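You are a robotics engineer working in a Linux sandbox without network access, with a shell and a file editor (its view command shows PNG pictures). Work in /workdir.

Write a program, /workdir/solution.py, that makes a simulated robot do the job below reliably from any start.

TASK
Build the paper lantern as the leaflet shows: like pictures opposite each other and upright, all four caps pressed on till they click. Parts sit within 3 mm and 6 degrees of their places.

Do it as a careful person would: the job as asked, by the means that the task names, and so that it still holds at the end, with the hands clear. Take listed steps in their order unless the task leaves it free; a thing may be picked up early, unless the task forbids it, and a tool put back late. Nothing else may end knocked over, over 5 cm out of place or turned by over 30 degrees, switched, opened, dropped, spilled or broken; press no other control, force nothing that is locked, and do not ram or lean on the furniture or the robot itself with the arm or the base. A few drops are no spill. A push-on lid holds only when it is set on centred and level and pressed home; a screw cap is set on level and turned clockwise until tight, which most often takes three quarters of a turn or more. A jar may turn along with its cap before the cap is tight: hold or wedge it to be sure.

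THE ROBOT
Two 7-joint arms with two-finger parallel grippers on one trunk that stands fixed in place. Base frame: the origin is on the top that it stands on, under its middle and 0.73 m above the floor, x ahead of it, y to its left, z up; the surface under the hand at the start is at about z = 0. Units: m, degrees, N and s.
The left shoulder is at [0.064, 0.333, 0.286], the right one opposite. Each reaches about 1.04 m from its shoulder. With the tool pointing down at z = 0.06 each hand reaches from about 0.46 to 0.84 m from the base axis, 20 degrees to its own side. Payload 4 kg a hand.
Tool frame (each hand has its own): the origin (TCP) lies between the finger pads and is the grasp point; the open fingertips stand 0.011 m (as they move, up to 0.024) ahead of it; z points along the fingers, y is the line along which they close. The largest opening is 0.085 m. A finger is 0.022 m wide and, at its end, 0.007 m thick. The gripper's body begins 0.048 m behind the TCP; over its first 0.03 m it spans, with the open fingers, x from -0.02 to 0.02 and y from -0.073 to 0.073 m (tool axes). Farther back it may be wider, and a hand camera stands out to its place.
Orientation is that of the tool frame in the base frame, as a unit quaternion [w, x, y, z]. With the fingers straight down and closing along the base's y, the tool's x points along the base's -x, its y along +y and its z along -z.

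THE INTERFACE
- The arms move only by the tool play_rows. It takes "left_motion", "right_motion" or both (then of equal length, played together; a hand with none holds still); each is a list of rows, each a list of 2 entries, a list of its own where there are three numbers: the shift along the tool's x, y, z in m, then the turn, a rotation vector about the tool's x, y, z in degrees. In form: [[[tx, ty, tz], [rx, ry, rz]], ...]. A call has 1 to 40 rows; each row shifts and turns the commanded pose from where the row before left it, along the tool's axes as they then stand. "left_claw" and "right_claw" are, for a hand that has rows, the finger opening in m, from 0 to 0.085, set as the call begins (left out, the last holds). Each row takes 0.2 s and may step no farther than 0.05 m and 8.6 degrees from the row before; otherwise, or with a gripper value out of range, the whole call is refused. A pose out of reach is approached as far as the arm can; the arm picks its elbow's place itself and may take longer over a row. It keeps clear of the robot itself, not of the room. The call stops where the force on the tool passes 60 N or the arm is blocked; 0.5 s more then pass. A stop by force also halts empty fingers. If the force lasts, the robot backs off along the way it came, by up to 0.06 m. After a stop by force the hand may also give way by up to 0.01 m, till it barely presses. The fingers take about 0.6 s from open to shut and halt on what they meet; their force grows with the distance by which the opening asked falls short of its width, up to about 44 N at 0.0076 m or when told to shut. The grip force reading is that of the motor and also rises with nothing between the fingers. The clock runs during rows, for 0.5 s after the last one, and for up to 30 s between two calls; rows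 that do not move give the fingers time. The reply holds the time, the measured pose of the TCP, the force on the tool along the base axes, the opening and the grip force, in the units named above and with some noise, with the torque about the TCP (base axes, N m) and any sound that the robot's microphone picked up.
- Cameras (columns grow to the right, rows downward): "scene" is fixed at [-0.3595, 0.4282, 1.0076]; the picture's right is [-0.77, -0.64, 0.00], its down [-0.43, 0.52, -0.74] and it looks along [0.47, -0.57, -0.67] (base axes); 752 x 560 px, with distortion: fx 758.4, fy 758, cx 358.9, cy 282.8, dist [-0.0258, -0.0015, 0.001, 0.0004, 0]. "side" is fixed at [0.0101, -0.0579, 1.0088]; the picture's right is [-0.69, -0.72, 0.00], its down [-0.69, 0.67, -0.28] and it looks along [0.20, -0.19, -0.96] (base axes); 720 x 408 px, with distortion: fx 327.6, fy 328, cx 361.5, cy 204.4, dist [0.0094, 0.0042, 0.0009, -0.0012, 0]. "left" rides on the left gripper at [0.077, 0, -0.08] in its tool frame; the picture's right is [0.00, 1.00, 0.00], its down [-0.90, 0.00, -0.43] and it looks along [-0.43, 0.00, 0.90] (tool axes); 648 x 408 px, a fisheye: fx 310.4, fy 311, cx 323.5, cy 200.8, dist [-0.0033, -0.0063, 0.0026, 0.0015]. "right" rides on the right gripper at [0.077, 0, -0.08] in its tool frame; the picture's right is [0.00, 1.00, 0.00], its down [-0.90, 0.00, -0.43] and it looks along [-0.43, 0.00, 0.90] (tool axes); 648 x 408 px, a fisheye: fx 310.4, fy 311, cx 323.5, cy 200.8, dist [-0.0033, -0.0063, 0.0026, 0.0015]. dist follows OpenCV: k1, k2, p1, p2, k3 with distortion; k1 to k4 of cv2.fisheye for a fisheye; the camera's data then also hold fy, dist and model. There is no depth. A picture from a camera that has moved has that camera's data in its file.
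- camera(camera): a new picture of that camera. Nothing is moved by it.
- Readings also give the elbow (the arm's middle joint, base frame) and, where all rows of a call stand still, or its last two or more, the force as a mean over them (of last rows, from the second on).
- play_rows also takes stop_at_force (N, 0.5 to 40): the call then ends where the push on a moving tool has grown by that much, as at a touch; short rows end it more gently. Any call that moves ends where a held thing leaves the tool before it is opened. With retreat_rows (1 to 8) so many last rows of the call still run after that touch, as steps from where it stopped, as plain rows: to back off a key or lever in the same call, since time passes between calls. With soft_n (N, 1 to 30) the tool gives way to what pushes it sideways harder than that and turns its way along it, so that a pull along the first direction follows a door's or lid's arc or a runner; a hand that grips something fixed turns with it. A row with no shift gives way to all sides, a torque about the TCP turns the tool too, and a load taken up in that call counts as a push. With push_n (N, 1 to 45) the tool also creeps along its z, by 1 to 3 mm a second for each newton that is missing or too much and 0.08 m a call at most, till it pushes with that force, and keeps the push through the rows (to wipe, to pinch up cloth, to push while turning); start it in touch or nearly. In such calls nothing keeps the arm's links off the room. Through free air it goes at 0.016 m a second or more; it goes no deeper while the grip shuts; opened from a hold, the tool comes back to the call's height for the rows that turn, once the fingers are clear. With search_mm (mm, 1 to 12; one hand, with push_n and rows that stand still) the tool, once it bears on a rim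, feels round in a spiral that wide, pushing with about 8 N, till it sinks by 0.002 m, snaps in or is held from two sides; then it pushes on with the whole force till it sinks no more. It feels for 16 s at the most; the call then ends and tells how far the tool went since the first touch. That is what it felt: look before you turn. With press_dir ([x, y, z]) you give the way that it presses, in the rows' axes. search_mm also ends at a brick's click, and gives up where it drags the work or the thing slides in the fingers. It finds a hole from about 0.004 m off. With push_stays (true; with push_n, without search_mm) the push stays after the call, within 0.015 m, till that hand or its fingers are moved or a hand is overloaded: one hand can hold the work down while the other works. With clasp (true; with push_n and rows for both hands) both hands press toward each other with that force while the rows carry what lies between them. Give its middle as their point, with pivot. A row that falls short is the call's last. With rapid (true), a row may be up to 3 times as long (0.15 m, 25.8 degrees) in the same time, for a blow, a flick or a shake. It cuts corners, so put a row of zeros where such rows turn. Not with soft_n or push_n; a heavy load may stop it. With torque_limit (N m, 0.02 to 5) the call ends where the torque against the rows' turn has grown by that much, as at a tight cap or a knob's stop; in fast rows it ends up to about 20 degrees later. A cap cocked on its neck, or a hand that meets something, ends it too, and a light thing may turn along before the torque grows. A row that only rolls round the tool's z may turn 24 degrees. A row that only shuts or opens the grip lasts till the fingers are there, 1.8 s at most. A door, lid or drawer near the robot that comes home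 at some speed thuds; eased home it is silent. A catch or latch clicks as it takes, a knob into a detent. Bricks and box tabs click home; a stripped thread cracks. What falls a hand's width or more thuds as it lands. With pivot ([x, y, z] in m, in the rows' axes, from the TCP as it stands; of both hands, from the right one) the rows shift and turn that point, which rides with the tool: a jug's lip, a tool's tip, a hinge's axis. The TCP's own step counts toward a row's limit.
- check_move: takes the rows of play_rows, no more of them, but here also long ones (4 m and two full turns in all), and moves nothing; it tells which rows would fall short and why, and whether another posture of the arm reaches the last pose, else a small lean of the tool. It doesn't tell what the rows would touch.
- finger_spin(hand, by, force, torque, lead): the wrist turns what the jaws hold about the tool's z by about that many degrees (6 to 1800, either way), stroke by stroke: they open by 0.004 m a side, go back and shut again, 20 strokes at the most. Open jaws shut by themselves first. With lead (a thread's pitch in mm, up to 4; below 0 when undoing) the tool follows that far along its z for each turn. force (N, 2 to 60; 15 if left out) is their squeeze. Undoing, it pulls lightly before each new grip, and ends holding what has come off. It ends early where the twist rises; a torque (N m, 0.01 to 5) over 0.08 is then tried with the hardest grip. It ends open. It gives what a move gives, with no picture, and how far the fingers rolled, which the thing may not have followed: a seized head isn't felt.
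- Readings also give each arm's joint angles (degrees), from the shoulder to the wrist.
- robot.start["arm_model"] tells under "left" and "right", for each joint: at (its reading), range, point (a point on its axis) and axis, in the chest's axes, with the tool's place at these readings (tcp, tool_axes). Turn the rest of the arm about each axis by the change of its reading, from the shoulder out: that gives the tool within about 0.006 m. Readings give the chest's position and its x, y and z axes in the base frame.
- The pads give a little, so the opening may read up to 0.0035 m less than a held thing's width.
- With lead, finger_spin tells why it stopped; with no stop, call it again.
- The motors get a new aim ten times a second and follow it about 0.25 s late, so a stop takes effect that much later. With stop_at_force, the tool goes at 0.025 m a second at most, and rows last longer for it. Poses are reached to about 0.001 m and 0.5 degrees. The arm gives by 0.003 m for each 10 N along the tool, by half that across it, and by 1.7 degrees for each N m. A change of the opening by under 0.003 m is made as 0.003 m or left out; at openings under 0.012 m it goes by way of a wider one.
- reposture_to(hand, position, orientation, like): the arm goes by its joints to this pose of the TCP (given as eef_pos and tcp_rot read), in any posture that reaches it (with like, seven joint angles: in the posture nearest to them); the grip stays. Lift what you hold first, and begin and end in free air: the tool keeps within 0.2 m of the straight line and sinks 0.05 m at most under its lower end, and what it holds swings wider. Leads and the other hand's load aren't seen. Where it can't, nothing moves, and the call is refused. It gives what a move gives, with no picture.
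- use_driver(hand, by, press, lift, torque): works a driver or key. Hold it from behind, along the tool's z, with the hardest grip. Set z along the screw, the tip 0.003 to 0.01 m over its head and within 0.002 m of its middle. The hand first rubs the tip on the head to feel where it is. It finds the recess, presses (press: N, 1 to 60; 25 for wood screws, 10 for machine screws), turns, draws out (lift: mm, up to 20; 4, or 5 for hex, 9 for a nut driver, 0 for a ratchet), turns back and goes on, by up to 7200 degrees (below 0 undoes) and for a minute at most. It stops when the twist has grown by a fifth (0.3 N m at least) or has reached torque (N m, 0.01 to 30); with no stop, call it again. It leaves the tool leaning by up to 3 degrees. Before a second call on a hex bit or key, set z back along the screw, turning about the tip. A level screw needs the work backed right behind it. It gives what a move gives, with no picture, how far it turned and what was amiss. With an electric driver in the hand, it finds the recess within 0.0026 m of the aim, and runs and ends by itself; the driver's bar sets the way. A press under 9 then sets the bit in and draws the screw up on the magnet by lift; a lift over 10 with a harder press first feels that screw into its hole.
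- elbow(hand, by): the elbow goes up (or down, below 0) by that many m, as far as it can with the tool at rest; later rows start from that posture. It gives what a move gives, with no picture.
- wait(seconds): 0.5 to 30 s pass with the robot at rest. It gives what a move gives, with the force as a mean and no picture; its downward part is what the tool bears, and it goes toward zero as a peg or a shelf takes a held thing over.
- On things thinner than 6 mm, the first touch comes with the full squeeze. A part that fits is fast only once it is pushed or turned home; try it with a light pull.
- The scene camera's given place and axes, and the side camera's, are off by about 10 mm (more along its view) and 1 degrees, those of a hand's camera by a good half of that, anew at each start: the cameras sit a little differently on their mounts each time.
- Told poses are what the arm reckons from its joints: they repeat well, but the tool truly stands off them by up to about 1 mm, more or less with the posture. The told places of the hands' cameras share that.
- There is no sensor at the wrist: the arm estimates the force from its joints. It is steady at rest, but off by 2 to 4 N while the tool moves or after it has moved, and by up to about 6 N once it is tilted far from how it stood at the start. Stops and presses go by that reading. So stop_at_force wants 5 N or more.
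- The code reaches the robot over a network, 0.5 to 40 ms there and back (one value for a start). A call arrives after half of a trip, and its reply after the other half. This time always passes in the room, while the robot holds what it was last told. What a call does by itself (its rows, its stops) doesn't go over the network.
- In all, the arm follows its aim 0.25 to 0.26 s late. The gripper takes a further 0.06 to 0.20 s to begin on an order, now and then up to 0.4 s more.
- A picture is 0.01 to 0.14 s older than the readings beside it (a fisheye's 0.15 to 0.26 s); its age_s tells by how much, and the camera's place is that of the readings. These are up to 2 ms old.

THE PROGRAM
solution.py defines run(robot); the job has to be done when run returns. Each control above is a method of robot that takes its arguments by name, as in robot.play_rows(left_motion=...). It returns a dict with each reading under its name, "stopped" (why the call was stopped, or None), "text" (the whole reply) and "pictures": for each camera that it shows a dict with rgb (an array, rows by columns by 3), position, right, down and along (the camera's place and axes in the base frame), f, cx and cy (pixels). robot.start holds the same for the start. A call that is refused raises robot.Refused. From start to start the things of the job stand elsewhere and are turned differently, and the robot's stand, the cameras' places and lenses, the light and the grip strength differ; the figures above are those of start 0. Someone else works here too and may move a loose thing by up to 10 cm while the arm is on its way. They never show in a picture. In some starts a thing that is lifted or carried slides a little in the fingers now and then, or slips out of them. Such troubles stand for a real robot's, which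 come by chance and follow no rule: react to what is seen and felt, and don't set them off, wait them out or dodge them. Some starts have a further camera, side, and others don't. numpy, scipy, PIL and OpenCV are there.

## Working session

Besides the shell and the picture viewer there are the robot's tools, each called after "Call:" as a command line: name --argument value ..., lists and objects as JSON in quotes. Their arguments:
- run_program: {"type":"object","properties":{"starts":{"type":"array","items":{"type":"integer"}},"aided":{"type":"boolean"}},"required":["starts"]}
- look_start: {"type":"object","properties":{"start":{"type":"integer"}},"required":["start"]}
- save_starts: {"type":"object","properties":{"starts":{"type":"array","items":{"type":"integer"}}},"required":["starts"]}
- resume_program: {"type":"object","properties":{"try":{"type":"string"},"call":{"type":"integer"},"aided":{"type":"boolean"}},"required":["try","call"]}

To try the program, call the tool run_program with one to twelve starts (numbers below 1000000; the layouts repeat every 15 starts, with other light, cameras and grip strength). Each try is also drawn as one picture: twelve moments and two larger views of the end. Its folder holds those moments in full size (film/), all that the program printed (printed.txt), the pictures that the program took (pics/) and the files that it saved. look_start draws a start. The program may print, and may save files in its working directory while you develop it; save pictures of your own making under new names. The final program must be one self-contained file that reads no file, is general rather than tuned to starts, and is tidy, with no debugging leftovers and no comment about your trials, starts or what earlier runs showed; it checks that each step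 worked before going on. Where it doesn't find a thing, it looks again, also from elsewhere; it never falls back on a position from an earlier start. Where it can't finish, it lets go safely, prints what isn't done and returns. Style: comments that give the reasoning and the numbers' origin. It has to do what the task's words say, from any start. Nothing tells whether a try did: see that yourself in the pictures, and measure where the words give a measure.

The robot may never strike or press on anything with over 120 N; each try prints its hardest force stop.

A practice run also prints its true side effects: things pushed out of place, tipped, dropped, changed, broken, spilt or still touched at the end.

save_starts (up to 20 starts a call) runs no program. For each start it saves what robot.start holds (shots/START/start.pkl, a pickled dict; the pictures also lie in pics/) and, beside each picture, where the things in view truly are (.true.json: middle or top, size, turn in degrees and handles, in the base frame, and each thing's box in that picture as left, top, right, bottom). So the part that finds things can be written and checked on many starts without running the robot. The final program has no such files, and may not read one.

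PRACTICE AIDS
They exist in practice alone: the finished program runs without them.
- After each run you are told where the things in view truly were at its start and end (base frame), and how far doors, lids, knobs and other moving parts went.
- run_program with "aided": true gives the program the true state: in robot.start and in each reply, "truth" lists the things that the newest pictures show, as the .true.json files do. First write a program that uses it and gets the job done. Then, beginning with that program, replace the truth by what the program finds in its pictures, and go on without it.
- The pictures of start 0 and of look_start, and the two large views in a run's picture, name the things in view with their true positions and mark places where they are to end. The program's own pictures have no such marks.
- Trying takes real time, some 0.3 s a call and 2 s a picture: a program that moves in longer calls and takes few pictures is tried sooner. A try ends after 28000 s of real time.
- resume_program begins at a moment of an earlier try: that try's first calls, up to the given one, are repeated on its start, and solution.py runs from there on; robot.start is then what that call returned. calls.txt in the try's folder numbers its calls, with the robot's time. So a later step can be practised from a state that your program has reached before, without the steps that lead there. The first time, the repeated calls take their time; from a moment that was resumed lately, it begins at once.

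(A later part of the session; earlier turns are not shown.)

```bash
cd /workdir && cat src/70_job.py
```

```text
# --------------------------------------------------------------------------------------- building

# The leaflet's steps: the kind of part, its picture, and which of the base's seats for that kind it takes.
STEPS = [('candle', None, [0]), ('post', None, [0, 1, 2, 3]), ('panel', 'toadstool', [0, 2]), ('panel', 'fir', [1, 3]),
         ('crown', None, [0]), ('cap', None, [0, 1, 2, 3])]
# How a part may be off between the pads, which leave it free in their own plane only.
IN_HAND = (0.0007, 0.0003, 0.001, 0.3, 1.2, 0)
TURNED = (0.001, 0.0003, 0.0005, 0.3, 4, 0)         # its height is known by touch
SLID = (0.004, 0.0003, 0.006, 0.3, 6, 0)
# Where a part is tried in turn, along the tool's x and y. The second try is set on the rim on purpose: that
# tells how far the part has slid. The camera judges x less well, as it looks at the part from that side.
RETRIES = [(0, 0), (0, 0.007), (0, 0), (0.0015, 0), (-0.0015, 0), (0, 0.0012), (0, -0.0012), (0.003, 0), (-0.003, 0)]
PATIENCE = 30       # mishaps after which the job is given up


class Builder:
    def __init__(self, cell):
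        self.cell, self.base = cell, cell.base
        self.clicked = []           # caps that were heard to click
        self.silent = []            # caps, once for each press that gave no click
        self.move = None            # the move under way
        self.aim = None             # the tool pose that it is making for
        self.refused_by = []        # hosts that the part in hand would not go into
        self.misses = 0             # how often in a row a part seemed to be out of its place

    def build(self):
        for _ in range(PATIENCE):
            try:
                self.recover()
                while self.undone():
                    self.advance()
                return self.check_lantern()
            except Trouble as trouble:
                print('Going on after this:', trouble)
                self.note(trouble)
        raise Stuck('too many things went wrong')

    def undone(self):
        """The steps that are not done, each as a name, its loose parts and its free seats."""
        taken, steps = [thing.seat for thing in self.cell.things], []
        for kind, picture, numbers in STEPS:
            seats = [self.base.seats[kind][number] for number in numbers]
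            parts = [part for part in self.cell.all(kind) if part.picture == picture]
            placed = [part for part in parts if part.seat in seats]
            if kind == 'cap' and (unpressed := [cap for cap in placed if not cap.built_in]):
                steps.append(('press the caps', unpressed, []))
            if len(placed) < len(seats):
                steps.append((' '.join(filter(None, ('put in', str(len(seats) - len(placed)), picture, kind))),
                              [part for part in parts if part not in placed],
                              [seat for seat in seats if seat not in taken]))
        return steps

    def advance(self):
        _, parts, seats = self.undone()[0]
        if not parts:
            raise Stuck('a part is missing')
        if not seats:
            return self.press(parts[0])
        for part in self.cell.family(self.base)[1:]:
            part.built_in |= part.kind != 'cap' and part.seat in self.base.seats[part.kind]
        move = self.move = self.choose(parts, seats)
        if move.hand.held is None:
            self.fetch(move)
        self.deliver(move)
        self.move = None
        self.check_part(move)

    # ------------------------------------------------------------------------------ choosing

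    def choose(self, parts, seats):
        """The next move. A part that has strayed or sits askew comes first, as it may be in the way of the rest."""
        cell = self.cell
        held = [[hand.held] for hand in cell.hands if hand.held is not None]
        first = [part for part in parts if part.host is self.base or part.strayed]
        for some in held or [[part] for part in first] + [[part for part in parts if part not in first]]:
            if some and (move := self.plan(some, seats, some[0] in parts)):
                return move
        part = (held or [first or parts])[0][0]
        if self.refused_by or any(hand.barred for hand in cell.hands):
            for failures in (self.refused_by, *(hand.barred for hand in cell.hands)):
                failures.clear()
            raise Trouble(f'every way with the {part.kind} has failed once')
        if part.host is self.base:
            part.seat = min(seats, key=lambda seat: length(place_of(seat.pose) - part.place))
            raise Trouble(f'the {part.kind} cannot be gripped again and stays as it is')
        raise Stuck(f'neither arm can bring the {part.kind} to its place')

    def plan(self, parts, seats, wanted):
        """A move straight into the lantern if there is one, else to where the part can be gripped anew."""
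        move = best_move(self.cell.hands, parts, seats) if wanted and self.base not in self.refused_by else None
        for further in (1, 2) if wanted else (0,):
            move = move or next(filter(None, (self.way_down(part, seats, further) for part in parts)), None)
        return move

    def way_down(self, part, seats=(), further=0, upright=False):
        """The best move that sets a part down outside the lantern, or None.

        If further is given, so many more moves at most have to bring it on to one of the seats. A
        post that lies awkwardly needs two: it is laid where it can be stood up in its rack.
        """
        spare = [seat for seat in self.cell.spare_seats(part) if seat.host not in self.refused_by
                 and (seat.pose[2, 2] > 0.9 or not upright)]
        moves = filter(None, (next(moves, None) for moves in offers_for(self.cell.hands, part, spare)))
        return next((move for move in sorted(moves, key=lambda move: move.cost + 90 * (move.goal[2, 2] < 0.9))
                     if (not further or self.leads_on(move, seats, further)) and move.path() is not None), None)

    def leads_on(self, move, seats, further):
        """Whether a part could go on to one of the seats from where a move leaves it."""
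        cell, things, there = self.cell, self.cell.things, Thing(move.thing.kind, move.landing, move.seat)
        cell.things, there.strayed = [there if thing is move.thing else thing for thing in things], move.thing.strayed
        onward = self.way_down(there, seats, further - 1, True) if further > 1 else best_move(cell.hands, [there], seats)
        cell.things = things
        return onward is not None

    # ----------------------------------------------------------------------------- one part

    def fetch(self, move):
        cell, hand, thing, handling = self.cell, move.hand, move.thing, HANDLING[move.thing.kind]
        self.aim = thing.pose @ move.grip
        hand.go(self.aim @ shift(z=-handling.standoff), opening_for(thing))
        views, group = [hand.steady_look()], cell.family(thing.host or thing)
        score = best_fit(views, group, cell.things, [(group[0].pose, STEADY, 5), (group[0].pose, FLAT, 12)])
        if thing.host:
            ways = [(thing.pose, PLAY.get(thing.kind, SNUG), 5)]
            score = min(score, best_fit(views, [thing], cell.things, ways, thing.pose) + 0.15)
        # A poor picture must not outweigh a second look for ever.
        if score < 0.5 / (1 + 0.5 * self.misses) and filling(views, group, cell.things)[1] > SPECK:
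            self.misses += 1
            raise Trouble(f'the {thing.kind} is not where it was')
        self.misses, self.aim = 0, thing.pose @ move.grip
        pick, rise = self.aim, lift_height(thing)
        if not hand.can_follow([pick, shift(z=rise) @ pick]):
            raise OutOfReach(f'the {hand.side} arm cannot take the {thing.kind} that way')
        path = move.path()
        if path is None or not hand.can_follow([pick, *thinned(np.vstack(path)), move.goal @ move.grip]):
            self.aim = move.goal @ move.grip
            raise OutOfReach(f'the {hand.side} arm cannot bring the {thing.kind} to its place that way')
        hand.settle(pick @ shift(z=-handling.standoff + 0.015))
        if hand.feel(pick, 8):
            raise Trouble(f'the fingers met something on their way to the {thing.kind}')
        hand.settle(pick)
        hand.grasp(thing, move.grip)
        hand.straight(shift(z=rise) @ hand.tool, 0.015)
        self.look_at_held(hand)

    def look_at_held(self, hand, host=None, touched=False):
        """Corrects how the held part sits in the fingers and, in the same picture, where its host stands.

        The camera sees the plane of the pads edge-on, so a slide and a turn look much alike. They
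        are told apart only once the part has touched down, and given a free rein only then, or
        when the picture does not fit at all.
        """
        cell, thing, views = self.cell, hand.held, [hand.steady_look()]
        pads = hand.tool @ shift(z=0.011)
        frame = pads @ turn('y', np.degrees(np.arctan2(pads[2, 0], pads[2, 2])))
        turns = pads @ turn('y', (-5, 5, -12, 12, -25, 25, -45, 45)) @ inverse(pads)
        if touched:
            ways = [(slide @ thing.pose, TURNED, 12) for slide in (np.eye(4), *turns[:4])]
        else:
            ways = [(thing.pose, IN_HAND, 6)]
            ways += [(slide @ thing.pose, SLID, 12) for slide in (*turns[2:], shift(z=-0.005), shift(z=-0.014))]
        best_fit(views, [thing], cell.things, ways[:1] if thing.kind == 'cap' else ways, frame,
                 *((0.05, 0.9) if touched else (0.25, 0.5)))
        hand.grip = inverse(thing.pose) @ hand.tool
        if host is not None:
            ways = [(host.pose, (0.001, 0.001, 0, 0, 0, 0.5), 6), (host.pose, FLAT, 12)]
            group = cell.family(host)
            if filling(views, group, cell.things)[1] > SPECK and best_fit(
                    views, group, cell.things, ways, bonus=0.25) < 0.35 / (1 + self.misses):
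                self.misses += 1
                raise Trouble(f'the {host.kind} is not where it was')

    def deliver(self, move):
        hand, thing, handling = move.hand, move.thing, HANDLING[move.thing.kind]
        self.aim, clicks = move.goal @ hand.grip, self.cell.clicks
        self.check_hold(move)
        hand.go(shift(z=move.seat.entry + handling.hover) @ self.aim)
        self.check_hold(move)
        self.put_in(move)
        hand.held, thing.pose, thing.seat = None, move.landing, move.seat
        self.refused_by, self.misses = [], 0
        hand.set_fingers(handling.width + 0.014)
        hand.straight(hand.tool @ shift(z=-handling.standoff), 0.02)
        if thing.kind == 'cap' and thing.host is self.base and self.cell.clicks > clicks:
            self.clicked.append(thing)

    def check_hold(self, move):
        """Fingers that have closed further hold a cap by its dome, where it tilts: it has to be gripped anew."""
        if move.thing.kind == 'cap' and move.seat.host and move.hand.reading('opening') < move.hand.gripped - 0.0008:
            self.refused_by.append(move.seat.host)
            raise Trouble('the cap has slid in the fingers')

    def put_in(self, move):
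        """Lowers the held part into its seat until it touches. One that stops early is lifted and tried again.

        A cap is let go just above the bead of its pin, and pressed afterwards. A panel that catches by
        one corner turns in the fingers from about 6 N on and would prise the posts apart, so it creeps in.
        """
        hand, thing, seat, handling = move.hand, move.thing, move.seat, HANDLING[move.thing.kind]
        end = 0.003 if thing.kind == 'cap' and seat.host is self.base else -0.004
        for attempt, offset in enumerate(RETRIES):
            if attempt != 1:
                self.look_at_held(hand, seat.host, attempt > 1)
            home = shift(*hand.tool[:2, :2] @ offset) @ move.goal @ hand.grip
            hand.settle(shift(z=seat.entry + handling.hover) @ home)
            stopped = handling.sag > 0.01 and hand.feel(shift(z=seat.entry + 0.011) @ home, 8)
            if not stopped:
                hand.settle(shift(z=seat.entry + 0.011) @ home)
                stopped = thing.kind == 'panel' and hand.creep(shift(z=seat.entry - 0.007) @ home, 3 + 0.5 * attempt)
            if not stopped:
                hand.feel(shift(z=end) @ home, handling.push)
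            height = thing.place[2] - move.goal[2, 3]
            if seat.host is None or height < min(0.7 * seat.entry, handling.hover):
                return
            if height > seat.entry:         # the rim came early: the part hangs lower than was thought
                thing.pose, end = shift(z=seat.entry - height) @ thing.pose, end - (height - seat.entry) * (end < 0)
                hand.grip, height = inverse(thing.pose) @ hand.tool, seat.entry
            hand.straight(shift(z=seat.entry + handling.hover - height) @ hand.tool, 0.015)
        self.refused_by.append(seat.host)
        raise Trouble(f'the {thing.kind} does not go into the {seat.host.kind}')

    def press(self, cap):
        """Presses a cap home with the shut fingertips: in a grip it would ride up between the pads.

        A cap clicks at 14 to 21 N and sinks by 1.3 mm as it does. The arm gives about 0.6 mm for each newton.
        """
        cell, top = self.cell, cap.place + (0, 0, CAP_HEIGHT)
        hands = sorted(cell.hands, key=lambda hand: length(place_of(hand.tool) - top))
        hand = next((hand for hand in hands if hand.aim_at(top, fingertips(0) + 0.025, 0)), None)
        if hand is None:
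            raise Stuck('neither arm can press a cap')
        tool = hand.tool
        edge = np.clip(-0.05 * tool[2, :2], -0.007, 0.007)      # a leaning hand presses with its lower edge
        tool[:3, 3] = top - tool[:3, :3] @ (*edge, fingertips(0))
        hand.play([STILL] * 3, 0)
        hand.settle(shift(z=0.016) @ tool)
        clicks, sunk = cell.clicks, 0
        hand.feel(shift(z=0.005) @ tool, 8)
        hand.play([STILL] * 3)
        at_rest = hand.reading('contact_force')[2]
        while sunk < 0.04 and hand.tool[2, 3] > tool[2, 3] - 0.006:
            aim = tool.copy()
            aim[2, 3], sunk = hand.tool[2, 3] - 0.003, sunk + 0.003
            hand.play(rows_through([hand.tool, aim]) + [STILL] * 2)
            if cell.clicks > clicks and cap not in self.clicked:
                self.clicked.append(cap)
            if hand.reading('contact_force')[2] - at_rest > (24 if cap in self.clicked else 38):
                break
        bare = hand.tool[2, 3] < tool[2, 3] - 0.006
        hand.straight(shift(z=sunk + 0.03) @ hand.tool, 0.015)
        self.silent += [cap] * (cap not in self.clicked)
        cap.built_in = cap in self.clicked or self.silent.count(cap) > 2
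        if not cap.built_in:
            cell.doubted = cap.place
            if bare:
                cell.lose(cap)
            raise Trouble('the fingers met no cap' if bare else 'a cap did not click')

    # ------------------------------------------------------------------------------- checks

    def check_part(self, move):
        """Looks at a part that was let go, from above and from its outer side."""
        cell, thing, views = self.cell, move.thing, [move.hand.steady_look()]
        cell.doubted = thing.place
        if thing.host is self.base:
            x, y, _ = thing.middle - self.base.place
            outward = np.degrees(np.arctan2(y, x)) if np.hypot(x, y) > 0.02 else 180
            views += filter(None, [move.hand.view_of(thing.middle, 0.15, 45, outward)])
        checked = [thing.host] * (thing.host is not None) + [thing] * (thing not in self.clicked)
        if not all(cell.verify(views, each) for each in checked):
            raise Trouble(f'the {thing.kind} is not where it was put')
        if move.seat.host is self.base and thing.seat is not move.seat:
            raise Trouble(f'the {thing.kind} does not sit right')
        cell.doubted = None

    def check_lantern(self):
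        """Looks at the finished lantern from two corners, and gives what is amiss."""
        cell = self.cell
        views = cell.look_round(self.base.place + (0, 0, 0.1), 0.17, yaw_of(self.base.pose) + np.array([45, 225]), 55)
        amiss = ['a cap was not heard to click' for cap in cell.all('cap') if cap not in self.clicked]
        for part in cell.family(self.base):
            filled, pixels = filling(views, [part], cell.things)
            if pixels > SPECK and filled < 0.4 and part.kind != 'candle':     # the candle stands in the shade
                amiss.append(f'a {part.kind} does not show in its place')
            if part.host is self.base and not stands_in(part, part.seat):
                amiss.append(f'a {part.kind} sits askew')
            if part.kind == 'panel' and picture_on(views, part, cell.things) not in (None, part.picture):
                amiss.append(f'the picture opposite a {part.picture} is not the same')
        return amiss

    # ------------------------------------------------------------------------------ mishaps

    def note(self, trouble):
        """Learns from a move that failed: a pose is not tried again, or its place is looked at."""
        if self.move is not None and isinstance(trouble, OutOfReach):
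            self.move.hand.barred.append(self.aim)
        elif self.move is not None:
            self.cell.doubted = self.move.thing.middle

    def recover(self):
        """Takes the hand out of the work the way that it came in, and brings the model up to date."""
        cell, move, self.move = self.cell, self.move, None
        if move is not None:
            hand, handling = move.hand, HANDLING[move.thing.kind]
            if hand.held is None:
                hand.set_fingers(max(hand.reading('opening'), handling.width + 0.014))
            ways_out = [hand.tool @ shift(z=-0.06)] * (hand.held is None) + [shift(z=0.03) @ hand.tool]
            free = hand.room().allows(np.array(ways_out), hand.tool_balls(), 0)
            if free.any():
                hand.straight(ways_out[free.argmax()], 0.015)
        if cell.doubted is not None or cell.lost:
            cell.review(cell.lost[0][0].place if cell.doubted is None else cell.doubted)
            cell.doubted = None

    def put_away(self):
        """Sets down what is still in a hand: in a spare place, or else wherever it touches first."""
        for hand in self.cell.hands:
            try:
                self.refused_by = []
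                if hand.held is not None and (move := self.way_down(hand.held)):
                    self.deliver(move)
            except Trouble as trouble:
                print('While setting a part down:', trouble)
            if hand.held is not None:
                hand.held = None
                hand.feel(shift(z=-hand.tool[2, 3]) @ hand.tool, 8)
                hand.set_fingers(hand.reading('opening') + 0.014)
                hand.straight(hand.tool @ shift(z=-0.06))


def run(robot):
    cell, builder = Cell(robot), None
    try:
        cell.survey()
        cell.inspect('post')
        cell.inspect('panel')
        builder = Builder(cell)
        amiss = builder.build()
        print('Not done: ' + ', '.join(amiss) if amiss else 'The lantern is built.')
    except (Trouble, Stuck) as reason:
        print('Cannot finish:', reason)
        print('Not done:', ', '.join(step[0] for step in builder.undone()) if builder else 'all steps')
    try:
        if builder:
            builder.put_away()
        for hand in cell.hands:
            hand.park()
    except Trouble as trouble:
        print('The hands could not be taken clear:', trouble)
```

```bash
cd /workdir && cat src/20_arms.py src/40_plans.py
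```

```text
# ------------------------------------------------------------------------------ arms and free room

def fingertips(opening):
    """How far the fingertips stand ahead of the TCP: they swing on links 57 mm long."""
    return np.sqrt(0.05715 ** 2 - (opening / 2 - 0.0049) ** 2) - 0.032


def hand_balls(opening):
    """The hand and wrist as balls (x, y, z, radius) in the tool frame, drawn round their outline."""
    tip, gap, balls = fingertips(opening), opening / 2, []
    for side in (-1, 1):
        balls += [(x, side * (gap + 0.004), tip - 0.004, 0.004) for x in (-0.008, 0, 0.008)]
        balls += [(x, side * (gap + 0.007), tip - back, 0.007)
                  for x in (-0.005, 0.005) for back in (0.013, 0.024, 0.035)]
        balls += [(x, side * (gap + out), tip - 0.05, 0.011) for x in (-0.007, 0.007) for out in (0.009, 0.022)]
        balls += [(0, side * (0.039 + 0.55 * gap), tip - 0.072, 0.016),
                  (0, side * (0.052 + 0.2 * gap), -0.075, 0.016)]
    balls += [(0, y, z, 0.021) for y in (-0.022, 0, 0.022) for z in (-0.069, -0.092)]       # palm
    balls += [(0, 0, z, 0.043) for z in (-0.128, -0.165, -0.2, -0.24, -0.28)]               # body and wrist
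    balls += [(0.083, 0, -0.1, 0.022), (0.055, 0, -0.118, 0.012)]                           # camera
    balls += [(-0.043, 0, -0.104, 0.025)]                                                   # box opposite
    balls += [(0.058, y, -0.157, 0.022) for y in (-0.03, 0, 0.03)]                          # wrist module
    return np.array(balls)


def gap_to_rod(points, start, end, radius):
    """Distance of points (..., n, 3) from a rod with round ends (..., 3)."""
    start, along = start[..., None, :], (end - start)[..., None, :]
    share = np.clip(((points - start) * along).sum(-1) / (along ** 2).sum(-1), 0, 1)
    return length(points - start - share[..., None] * along) - radius


def gaps_to(things, points, radii, far=0.04, table=True):
    """Distance of balls from the things and the table; exact up to far."""
    flat, radii = points.reshape(-1, 3), np.broadcast_to(radii, points.shape[:-1]).ravel()
    low = np.flatnonzero(flat[:, 2] - radii < 0.3 + far)
    gaps = flat[:, 2] - radii if table else np.full(len(flat), far)
    for thing in things:
        near = low[length(flat[low] - thing.place) < thing.radius + radii[low] + far]
        for solid in thing.solids if len(near) else ():
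            if not solid.mark:
                local = np.abs(carry(inverse(thing.pose @ solid.frame), flat[near]))
                if solid.round:
                    local[:, 0], local[:, 1] = np.hypot(local[:, 0], local[:, 1]), -1
                out = local - solid.half
                gap = length(np.maximum(out, 0)) + np.minimum(out.max(1), 0) - radii[near]
                gaps[near] = np.minimum(gaps[near], gap)
    return gaps.reshape(points.shape[:-1])


class Arm:
    """Shoulder, elbow and wrist of one arm. Angles count about +z and +y of the upright arm."""

    THICK = 0.055       # radius that takes in the links and their joint housings

    def __init__(self, model, chest):
        points, axes = np.array(model['point']) + chest, np.array(model['axis'])
        self.shoulder = np.array([points[0, 0], points[0, 1], points[1, 2]])
        self.foot = self.shoulder * (1, 1, 0)
        links = np.diff([self.foot, points[1], points[3], points[5], np.array(model['tcp']) + chest], axis=0)
        self.upper, self.fore, self.hand = length(links[1:])
        self.signs = np.ones(7)
        self.signs[::2] = np.sign((axes[::2] * links).sum(1))
        self.low, self.high = np.array(model['range']).T

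    def chain(self, q):
        """Elbow, wrist and tool pose for rows of joint angles."""
        q = np.asarray(q, float).T
        elbow = shift(*self.shoulder) @ turn('z', q[0]) @ turn('y', q[1]) @ turn('z', q[2]) @ shift(z=self.upper)
        wrist = elbow @ turn('y', q[3]) @ turn('z', q[4]) @ shift(z=self.fore)
        tool = wrist @ turn('y', q[5]) @ turn('z', q[6] + 180) @ shift(z=self.hand)
        return place_of(elbow), place_of(wrist), tool

    def solve(self, tool):
        """Joint angles with the elbow straight up; out of reach, the elbow comes out stretched."""
        x, y, z = np.moveaxis(place_of(tool) - self.hand * tool[..., :3, 2] - self.shoulder, -1, 0)
        span = x * x + y * y + z * z - self.upper ** 2 - self.fore ** 2
        bend = np.arccos(np.clip(span / (2 * self.upper * self.fore), -1, 1))
        lean = (np.arctan2(np.hypot(x, y), z)
                - np.arctan2(self.fore * np.sin(bend), self.upper + self.fore * np.cos(bend)))
        swing = np.arctan2(y, x)
        m = turn('y', -np.degrees(lean + bend)) @ turn('z', -np.degrees(swing)) @ tool @ turn('z', 180)
        return np.degrees(np.stack([swing, lean, 0 * lean, bend, np.arctan2(m[..., 1, 2], m[..., 0, 2]),
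                                    np.arccos(np.clip(m[..., 2, 2], -1, 1)),
                                    np.arctan2(m[..., 2, 1], -m[..., 2, 0])], -1))

    def slack(self, q):
        """Degrees left to the nearest limit, after a reserve for the arm's own choice of elbow.

        A stretched elbow or wrist counts as a limit too: rows do not get through there.
        """
        low = np.maximum(self.low + (10, 5, 0, 0, 0, 0, 12), (-180, -180, -180, 15, -100, 15, -180))
        high = np.minimum(self.high - (10, 5, 0, 3, 0, 3, 12), (180, 180, 180, 180, 100, 180, 180))
        return np.minimum(q - low, high - q).min(-1)

    def balls(self, q, tool_balls):
        """Centres (..., n, 3) and radii of hand, wrist, forearm and upper arm, in that order."""
        elbow, wrist, tool = self.chain(q)
        links = [wrist + (elbow - wrist) * t for t in np.linspace(0, 1, 6)]
        links += [elbow + (self.shoulder - elbow) * t for t in np.linspace(0, 1, 9)[1:-1]]
        return (np.concatenate([carry(tool, tool_balls[:, :3]), np.stack(links, -2)], -2),
                np.r_[tool_balls[:, 3], np.full(len(links), self.THICK)])


class Room:
    """What one arm has to keep clear of: the table, the things on it, the mast and both arms."""

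    MAST = [(np.array([0, 0, 0.0]), np.array([0, 0, 0.05]), 0.055),           # clamp between the arms
            (np.array([0, 0, 0.08]), np.array([-0.22, 0, 1.0]), 0.03)]        # the mast leans back
    ROBOT_GAP = 0.01        # the arm's own guard wants more room than its outline takes

    def __init__(self, arm, things, other_arm, other_q):
        self.arm, self.things = arm, things
        elbow, wrist, tool = other_arm.chain(other_q)
        self.rods = self.MAST + [(other_arm.foot, other_arm.shoulder, Arm.THICK),
                                 (other_arm.shoulder, elbow, Arm.THICK), (elbow, wrist, Arm.THICK),
                                 (wrist, place_of(tool) - 0.05 * tool[:3, 2], 0.09)]

    def clearance(self, q, tool_balls):
        """Least distance of the arm from anything, for rows of joint angles.

        Parts far from the fingertips are known less well, so they are taken up to 8 mm larger.
        """
        arm, n = self.arm, len(tool_balls)
        points, radii = arm.balls(q.reshape(-1, 7), tool_balls)
        radii = radii + np.clip(0.25 * (radii - 0.008), 0, 0.008)
        gap = gaps_to(self.things, points, radii).min(-1)
        for start, end, radius in self.rods:
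            gap = np.minimum(gap, (gap_to_rod(points, start, end, radius + self.ROBOT_GAP) - radii).min(-1))
        own = gap_to_rod(points[:, :n], arm.foot, arm.shoulder, 0.048)
        own = np.minimum(own, gap_to_rod(points[:, :n], arm.shoulder, points[:, n + 5], Arm.THICK))
        return np.minimum(gap, (own - radii[:n]).min(-1)).reshape(q.shape[:-1])

    def allows(self, poses, tool_balls, margin):
        """For a stack of tool poses: whether each is within reach and clear by margin."""
        q = self.arm.solve(poses)
        good = self.arm.slack(q) > 0
        if good.any():
            good[good] = self.clearance(q[good], tool_balls) > margin
        return good

    def route(self, start, end, tool_balls, margin=0.015):
        """A free path between two sets of joint angles, as legs of tool poses, or None.

        Legs are straight in joint space, which keeps them within the limits and bends them round
        the arm's own foot. Where an end lies closer to something than margin, the margin grows
        from there along the way.
        """
        arm, ends = self.arm, np.array([start, end])
        at_ends = np.minimum(self.clearance(ends, tool_balls), margin) - 0.001
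        end_places = place_of(arm.chain(ends)[2])

        def free(q):
            away = length(place_of(arm.chain(q)[2])[:, None] - end_places) + 0.002 * np.abs(q[:, 6:] - ends[:, 6])
            return self.clearance(q, tool_balls) > np.minimum(margin, (at_ends + 0.15 * away).min(1))

        for stops in itertools.chain(self.detours(start, end), self.rambles(start, end, free)):
            legs = [self.leg(a, b) for a, b in zip(stops, stops[1:])]
            q = np.vstack(legs)
            if free(q[::4]).all() and free(q).all():
                return [arm.chain(leg)[2] for leg in legs]
        return None

    def detours(self, start, end):
        """Plain paths as lists of stops: straight first, then lifted and bent outward more and more."""
        arm = self.arm

        def moved(q, height, out=0):
            tool = arm.chain(q)[2]
            outward = unit((place_of(tool) - arm.shoulder) * (1, 1, 0))
            via = arm.solve(shift(*(outward * out + (0, 0, max(0, height - tool[2, 3])))) @ tool)
            via[6] = q[6] + wrap(via[6] - q[6])
            return via

        yield start, end
        for height in np.arange(min(arm.chain(q)[2][2, 3] for q in (start, end)), 0.56, 0.035):
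            first, last = moved(start, height), moved(end, height)
            choices = [[first], [last], [first, last]]
            for out in (0, 0.08, -0.08, 0.16, -0.16):
                half = moved((start + end) / 2, height, out)
                choices += [[half], [first, half, last]]
            yield from ([start, *vias, end] for vias in choices if all(arm.slack(via) > 0 for via in vias))

    def rambles(self, start, end, free):
        """A path for tight places: trees grow from both ends toward chance postures until they meet."""
        chance, weights = np.random.default_rng(0), np.array([1, 1, 0, 1, 0.5, 0.5, 0.2])
        trees = [[[start]], [[end]]]            # each branch lists its stops from the root on

        def grow(tree, aim):
            branch = min(tree, key=lambda stops: length((stops[-1] - aim) * weights))
            leg = self.leg(branch[-1], aim)
            reached = np.argmin(np.r_[free(leg[1:]), False])
            tree += [branch + [leg[n]] for n in {reached // 2, reached} if n]
            return branch + [leg[reached]], reached == len(leg) - 1

        for count in range(400):
            aim = start + (end - start) * chance.uniform() + chance.normal(0, 1, 7) * (20, 0, 0, 0, 10, 0, 25)
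            aim[1], aim[3] = chance.uniform(-25, 55), 144 - abs(chance.normal(0, 40))
            aim[5] = 180 - aim[1] - aim[3] + chance.normal(10, 25)      # fingers roughly down
            if self.arm.slack(aim) > 0:
                one = grow(trees[count % 2], aim)[0]
                other, met = grow(trees[1 - count % 2], one[-1])
                if met:
                    stops, short = (one + other[::-1] if count % 2 == 0 else other + one[::-1]), [0]
                    while short[-1] < len(stops) - 1:
                        short.append(next((n for n in range(len(stops) - 1, short[-1], -1)
                                           if free(self.leg(stops[short[-1]], stops[n])).all()), short[-1] + 1))
                    yield [stops[n] for n in short]

    def leg(self, start, end):
        """Joint angles from start to end, about 15 mm or 5 degrees of the tool apart."""
        tool = self.arm.chain(np.linspace(start, end, 5))[2]
        count = max(length(np.diff(place_of(tool), axis=0)).sum() / 0.015, np.abs(end - start).max() / 5)
        return np.linspace(start, end, int(count) + 2)


# -------------------------------------------------------------------------------- choosing a grip

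class Handling:
    """How one kind of part is held and put in."""

    def __init__(self, width, spots, others, yaws, standoff, sag, push, twins, rests):
        self.width = width          # between the pads
        self.spots = spots          # where the middle of the pads' last 22 mm may lie
        self.others = others        # more such spots, best first, for a part that has strayed
        self.yaws = yaws            # directions in which the fingers may close on it
        self.standoff = standoff    # the hand looks from so far behind the grip, clear of the part
        self.sag = sag              # so far it can slide down in the fingers and still be held
        self.hover = sag + 0.010    # it is lifted so far over what held it, and waits so far over its seat
        self.push = push            # the force that tells that it goes no farther into its seat
        self.twins = [turn('z', yaw) for yaw in twins]      # turns that leave it the same
        self.rests = rests          # attitudes in which it may be set down on the table


def on_axis(*heights):
    return [shift(z=height) for height in heights]


def on_bars(*offsets):
    return [turn('z', yaw) @ shift(x, 0.061, 0.006) for x in offsets for yaw in QUARTERS]


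ROUND = range(0, 360, 30)
STANDING, LYING = np.eye(4), turn('x', 90)
DROPPED = shift(z=0.009)    # leaning fingers that stand a cap up reach below it, so it is let go from this high
HANDLING = {
    'candle': Handling(0.040, on_axis(0.034), on_axis(0.044, 0.022), ROUND,
                       0.075, 0.018, 8, ROUND, [STANDING, LYING]),
    'post': Handling(0.020, on_axis(0.123), on_axis(0.085, 0.105, 0.065, 0.136, 0.045, 0.026), QUARTERS,
                     0.080, 0.028, 12, [0], [LYING]),
    'panel': Handling(0.005, [shift(x, 0, 0.110) for x in (0, -0.015, 0.015)],
                      [shift(x, 0, z) for z in (0.114, 0.08) for x in (-0.036, 0.036)], (0, 180),
                      0.075, 0.028, 12, (0, 180), []),
    'crown': Handling(0.030, on_bars(0, -0.012, 0.012), on_bars(-0.026, 0.026), (0, 180),
                      0.075, 0.008, 12, QUARTERS, [STANDING]),
    'cap': Handling(0.022, on_axis(0.008), [], ROUND, 0.055, 0.008, 8, ROUND, [STANDING, DROPPED, LYING]),
}
STEEPEST = 70       # a hand that leans more sees too little of the seat, and its wrist comes near the table


def twins_of(part):
    """Turns that leave a part the same; a round one may have any yaw."""
    return turn('z', np.arange(0, 360, 2)) if part.solids[0].round else HANDLING[part.kind].twins


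def opening_for(thing):
    """A part that has fallen often lies close to something, so the fingers go down closer to it."""
    return HANDLING[thing.kind].width + (0.009 if thing.strayed else 0.022)


def grips(thing):
    """Tool poses in the thing's frame that grip it as it lies, and how awkward each is.

    The hand may lean about the line that the fingers close along; that keeps the pads flat on the
    part and brings places near the arm's foot or far from it within reach.
    """
    handling, found, costs = HANDLING[thing.kind], [], []
    pad = fingertips(handling.width) - 0.011
    corners = [(x, y, pad + 0.011) for x in (-0.011, 0.011) for y in (-handling.width / 2, handling.width / 2)]
    spots = [(spot, 0, 0) for spot in handling.spots]
    if thing.strayed:
        spots += [(spot, 0, 10 + 3 * rank) for rank, spot in enumerate(handling.others)]
        spots += [(handling.spots[0], aside, 15) for aside in (-0.005, 0.005) if thing.solids[0].round]
    rest = thing.laid_flat(thing.pose)
    for (spot, aside, cost), yaw, lean in itertools.product(spots, handling.yaws, range(-180, 180, 15)):
        tool = rest @ spot @ turn('z', yaw) @ DOWN @ turn('y', lean) @ shift(aside, 0, -pad)
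        rise = max(0, 0.002 - carry(tool, corners)[:, 2].min())         # fingertips stay off what it rests on
        grip = inverse(rest) @ shift(z=rise) @ tool
        tool = thing.pose @ grip
        if lean_of(tool) < STEEPEST and abs(tool[2, 1]) < 0.85 and rise < 0.0125:
            found.append(grip)
            costs.append(cost + lean_of(tool) + 600 * abs((inverse(spot) @ shift())[0, 3]))
    return np.array(found).reshape(-1, 4, 4), np.array(costs)


def held_balls(thing, grip):
    """A held thing, also as it would hang had it slid, as balls of no size in the tool frame.

    grip is the tool's pose in the thing's frame.
    """
    skin = thing.skin()
    points = carry(inverse(grip), np.vstack([skin, skin[skin[:, 2] < 0.015] - (0, 0, HANDLING[thing.kind].sag)]))
    return np.c_[points, np.zeros(len(points))]


def way_in(tool, handling, rise):
    """The straight moves at a grip or a release: backed off, there, and risen with the part."""
    return np.stack([tool @ shift(z=-handling.standoff), tool @ shift(z=-handling.standoff / 2), tool,
                     shift(z=rise / 2) @ tool, shift(z=rise) @ tool], -3)


def lift_height(thing):
    """How far a thing has to go straight up to come free of what it stands in."""
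    return HANDLING[thing.kind].hover + (0.01 if thing.seat is None else thing.seat.entry)


class Move:
    """One way to bring a thing to a seat: grip is the tool's pose in the thing's frame, twin the
    turn by which the thing ends up in its seat."""

    def __init__(self, hand, thing, grip, seat, twin, cost):
        self.hand, self.thing, self.grip, self.seat, self.twin, self.cost = hand, thing, grip, seat, twin, cost

    @property
    def goal(self):
        return self.seat.pose @ self.twin

    @property
    def landing(self):
        """Where the thing comes to rest when it is let go."""
        return self.goal if self.seat.host else self.thing.laid_flat(self.goal)

    def path(self):
        """The free path of the tool from over the thing to over its seat, or None."""
        room, handling = self.hand.room([self.thing], planning=True), HANDLING[self.thing.kind]
        ends = [shift(z=lift_height(self.thing)) @ self.thing.pose,
                shift(z=self.seat.entry + handling.hover) @ self.goal]
        balls = np.vstack([hand_balls(handling.width), held_balls(self.thing, self.grip)])
        return room.route(*room.arm.solve(np.array(ends) @ self.grip), balls)


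def usable_grips(hand, room, thing):
    """The grips that a hand can take, their costs and their joint angles. room must not hold the thing."""
    handling = HANDLING[thing.kind]
    if hand.held is thing:
        return hand.grip[None], np.zeros(1), room.arm.solve(way_in(hand.tool[None], handling, 0)[:, 2:])
    balls = hand_balls(opening_for(thing))
    held, costs = grips(thing)
    picks = way_in(thing.pose @ held, handling, lift_height(thing))
    itself = gaps_to([thing], carry(picks[:, :3], balls[:, :3]), balls[:, 3]).min((1, 2)) > 0.001
    good = itself & room.allows(picks, balls, 0.001).all(1)
    return held[good], costs[good], room.arm.solve(picks[good])


def moves_to(hand, room, thing, usable, seat):
    """The moves by which one hand may bring a thing to a seat, best first.

    Both ends are tested here, the path between them is not.
    """
    handling, arm = HANDLING[thing.kind], room.arm
    held, costs, picks = usable
    tools = (seat.pose @ np.array(handling.twins))[:, None] @ held
    ends = way_in(tools, handling, seat.entry + handling.hover)
    q = arm.solve(ends)
    slack = np.minimum(arm.slack(q).min(-1), arm.slack(picks).min(-1)) * (lean_of(tools) < STEEPEST)
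    travel = np.abs(q[..., -1, :] - picks[:, -1]) @ (0.03, 0, 0, 0, 0.05, 0, 0.04)
    costs = costs + lean_of(tools) + travel + 1.5 * np.maximum(0, 12 - slack)
    order = [np.unravel_index(i, costs.shape) for i in np.argsort(costs, axis=None) if slack.flat[i] > 0]
    balls = hand_balls(handling.width + 0.014)
    for first in range(0, len(order), 20):
        batch = order[first:first + 20]
        for at, clear in zip(batch, room.allows(np.array([ends[at] for at in batch]), balls, 0.001).all(1)):
            if clear and not hand.avoids(tools[at]) and not hand.avoids(thing.pose @ held[at[1]]):
                yield Move(hand, thing, held[at[1]], seat, handling.twins[at[0]], costs[at])


def offers_for(hands, thing, seats):
    """For each seat, the moves by which any hand may bring a thing there, best first."""
    able = [hand for hand in hands if hand.held is thing] or hands
    rooms = [hand.room([thing], planning=True) for hand in able]
    usable = [usable_grips(hand, room, thing) for hand, room in zip(able, rooms)]
    for seat in seats:
        moves = [moves_to(hand, room, thing, held, seat) for hand, room, held in zip(able, rooms, usable)]
        yield heapq.merge(*moves, key=lambda move: move.cost)


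def best_move(hands, things, seats, patience=12):
    """The move to make next, when any of the things may go to any of the seats; or None.

    All things are paired with seats at once, so that the last ones are still within one arm's
    reach. The hardest pair goes first, while there is most room round the seats.
    """
    offers = {(row, column): moves for row, thing in enumerate(things)
              for column, moves in enumerate(offers_for(hands, thing, seats))}
    best = {pair: next(moves, None) for pair, moves in offers.items()}
    for _ in range(patience):
        costs = np.full((len(things), len(seats)), 1000.0)
        for pair, move in best.items():
            costs[pair] = move.cost if move else costs[pair]
        pairs = [pair for pair in zip(*linear_sum_assignment(costs ** 2)) if best[pair]]
        if not pairs:
            break
        pair = max(pairs, key=lambda pair: costs[pair])
        if best[pair].path() is not None:
            return best[pair]
        best[pair] = next(offers[pair], None)
    return None
```

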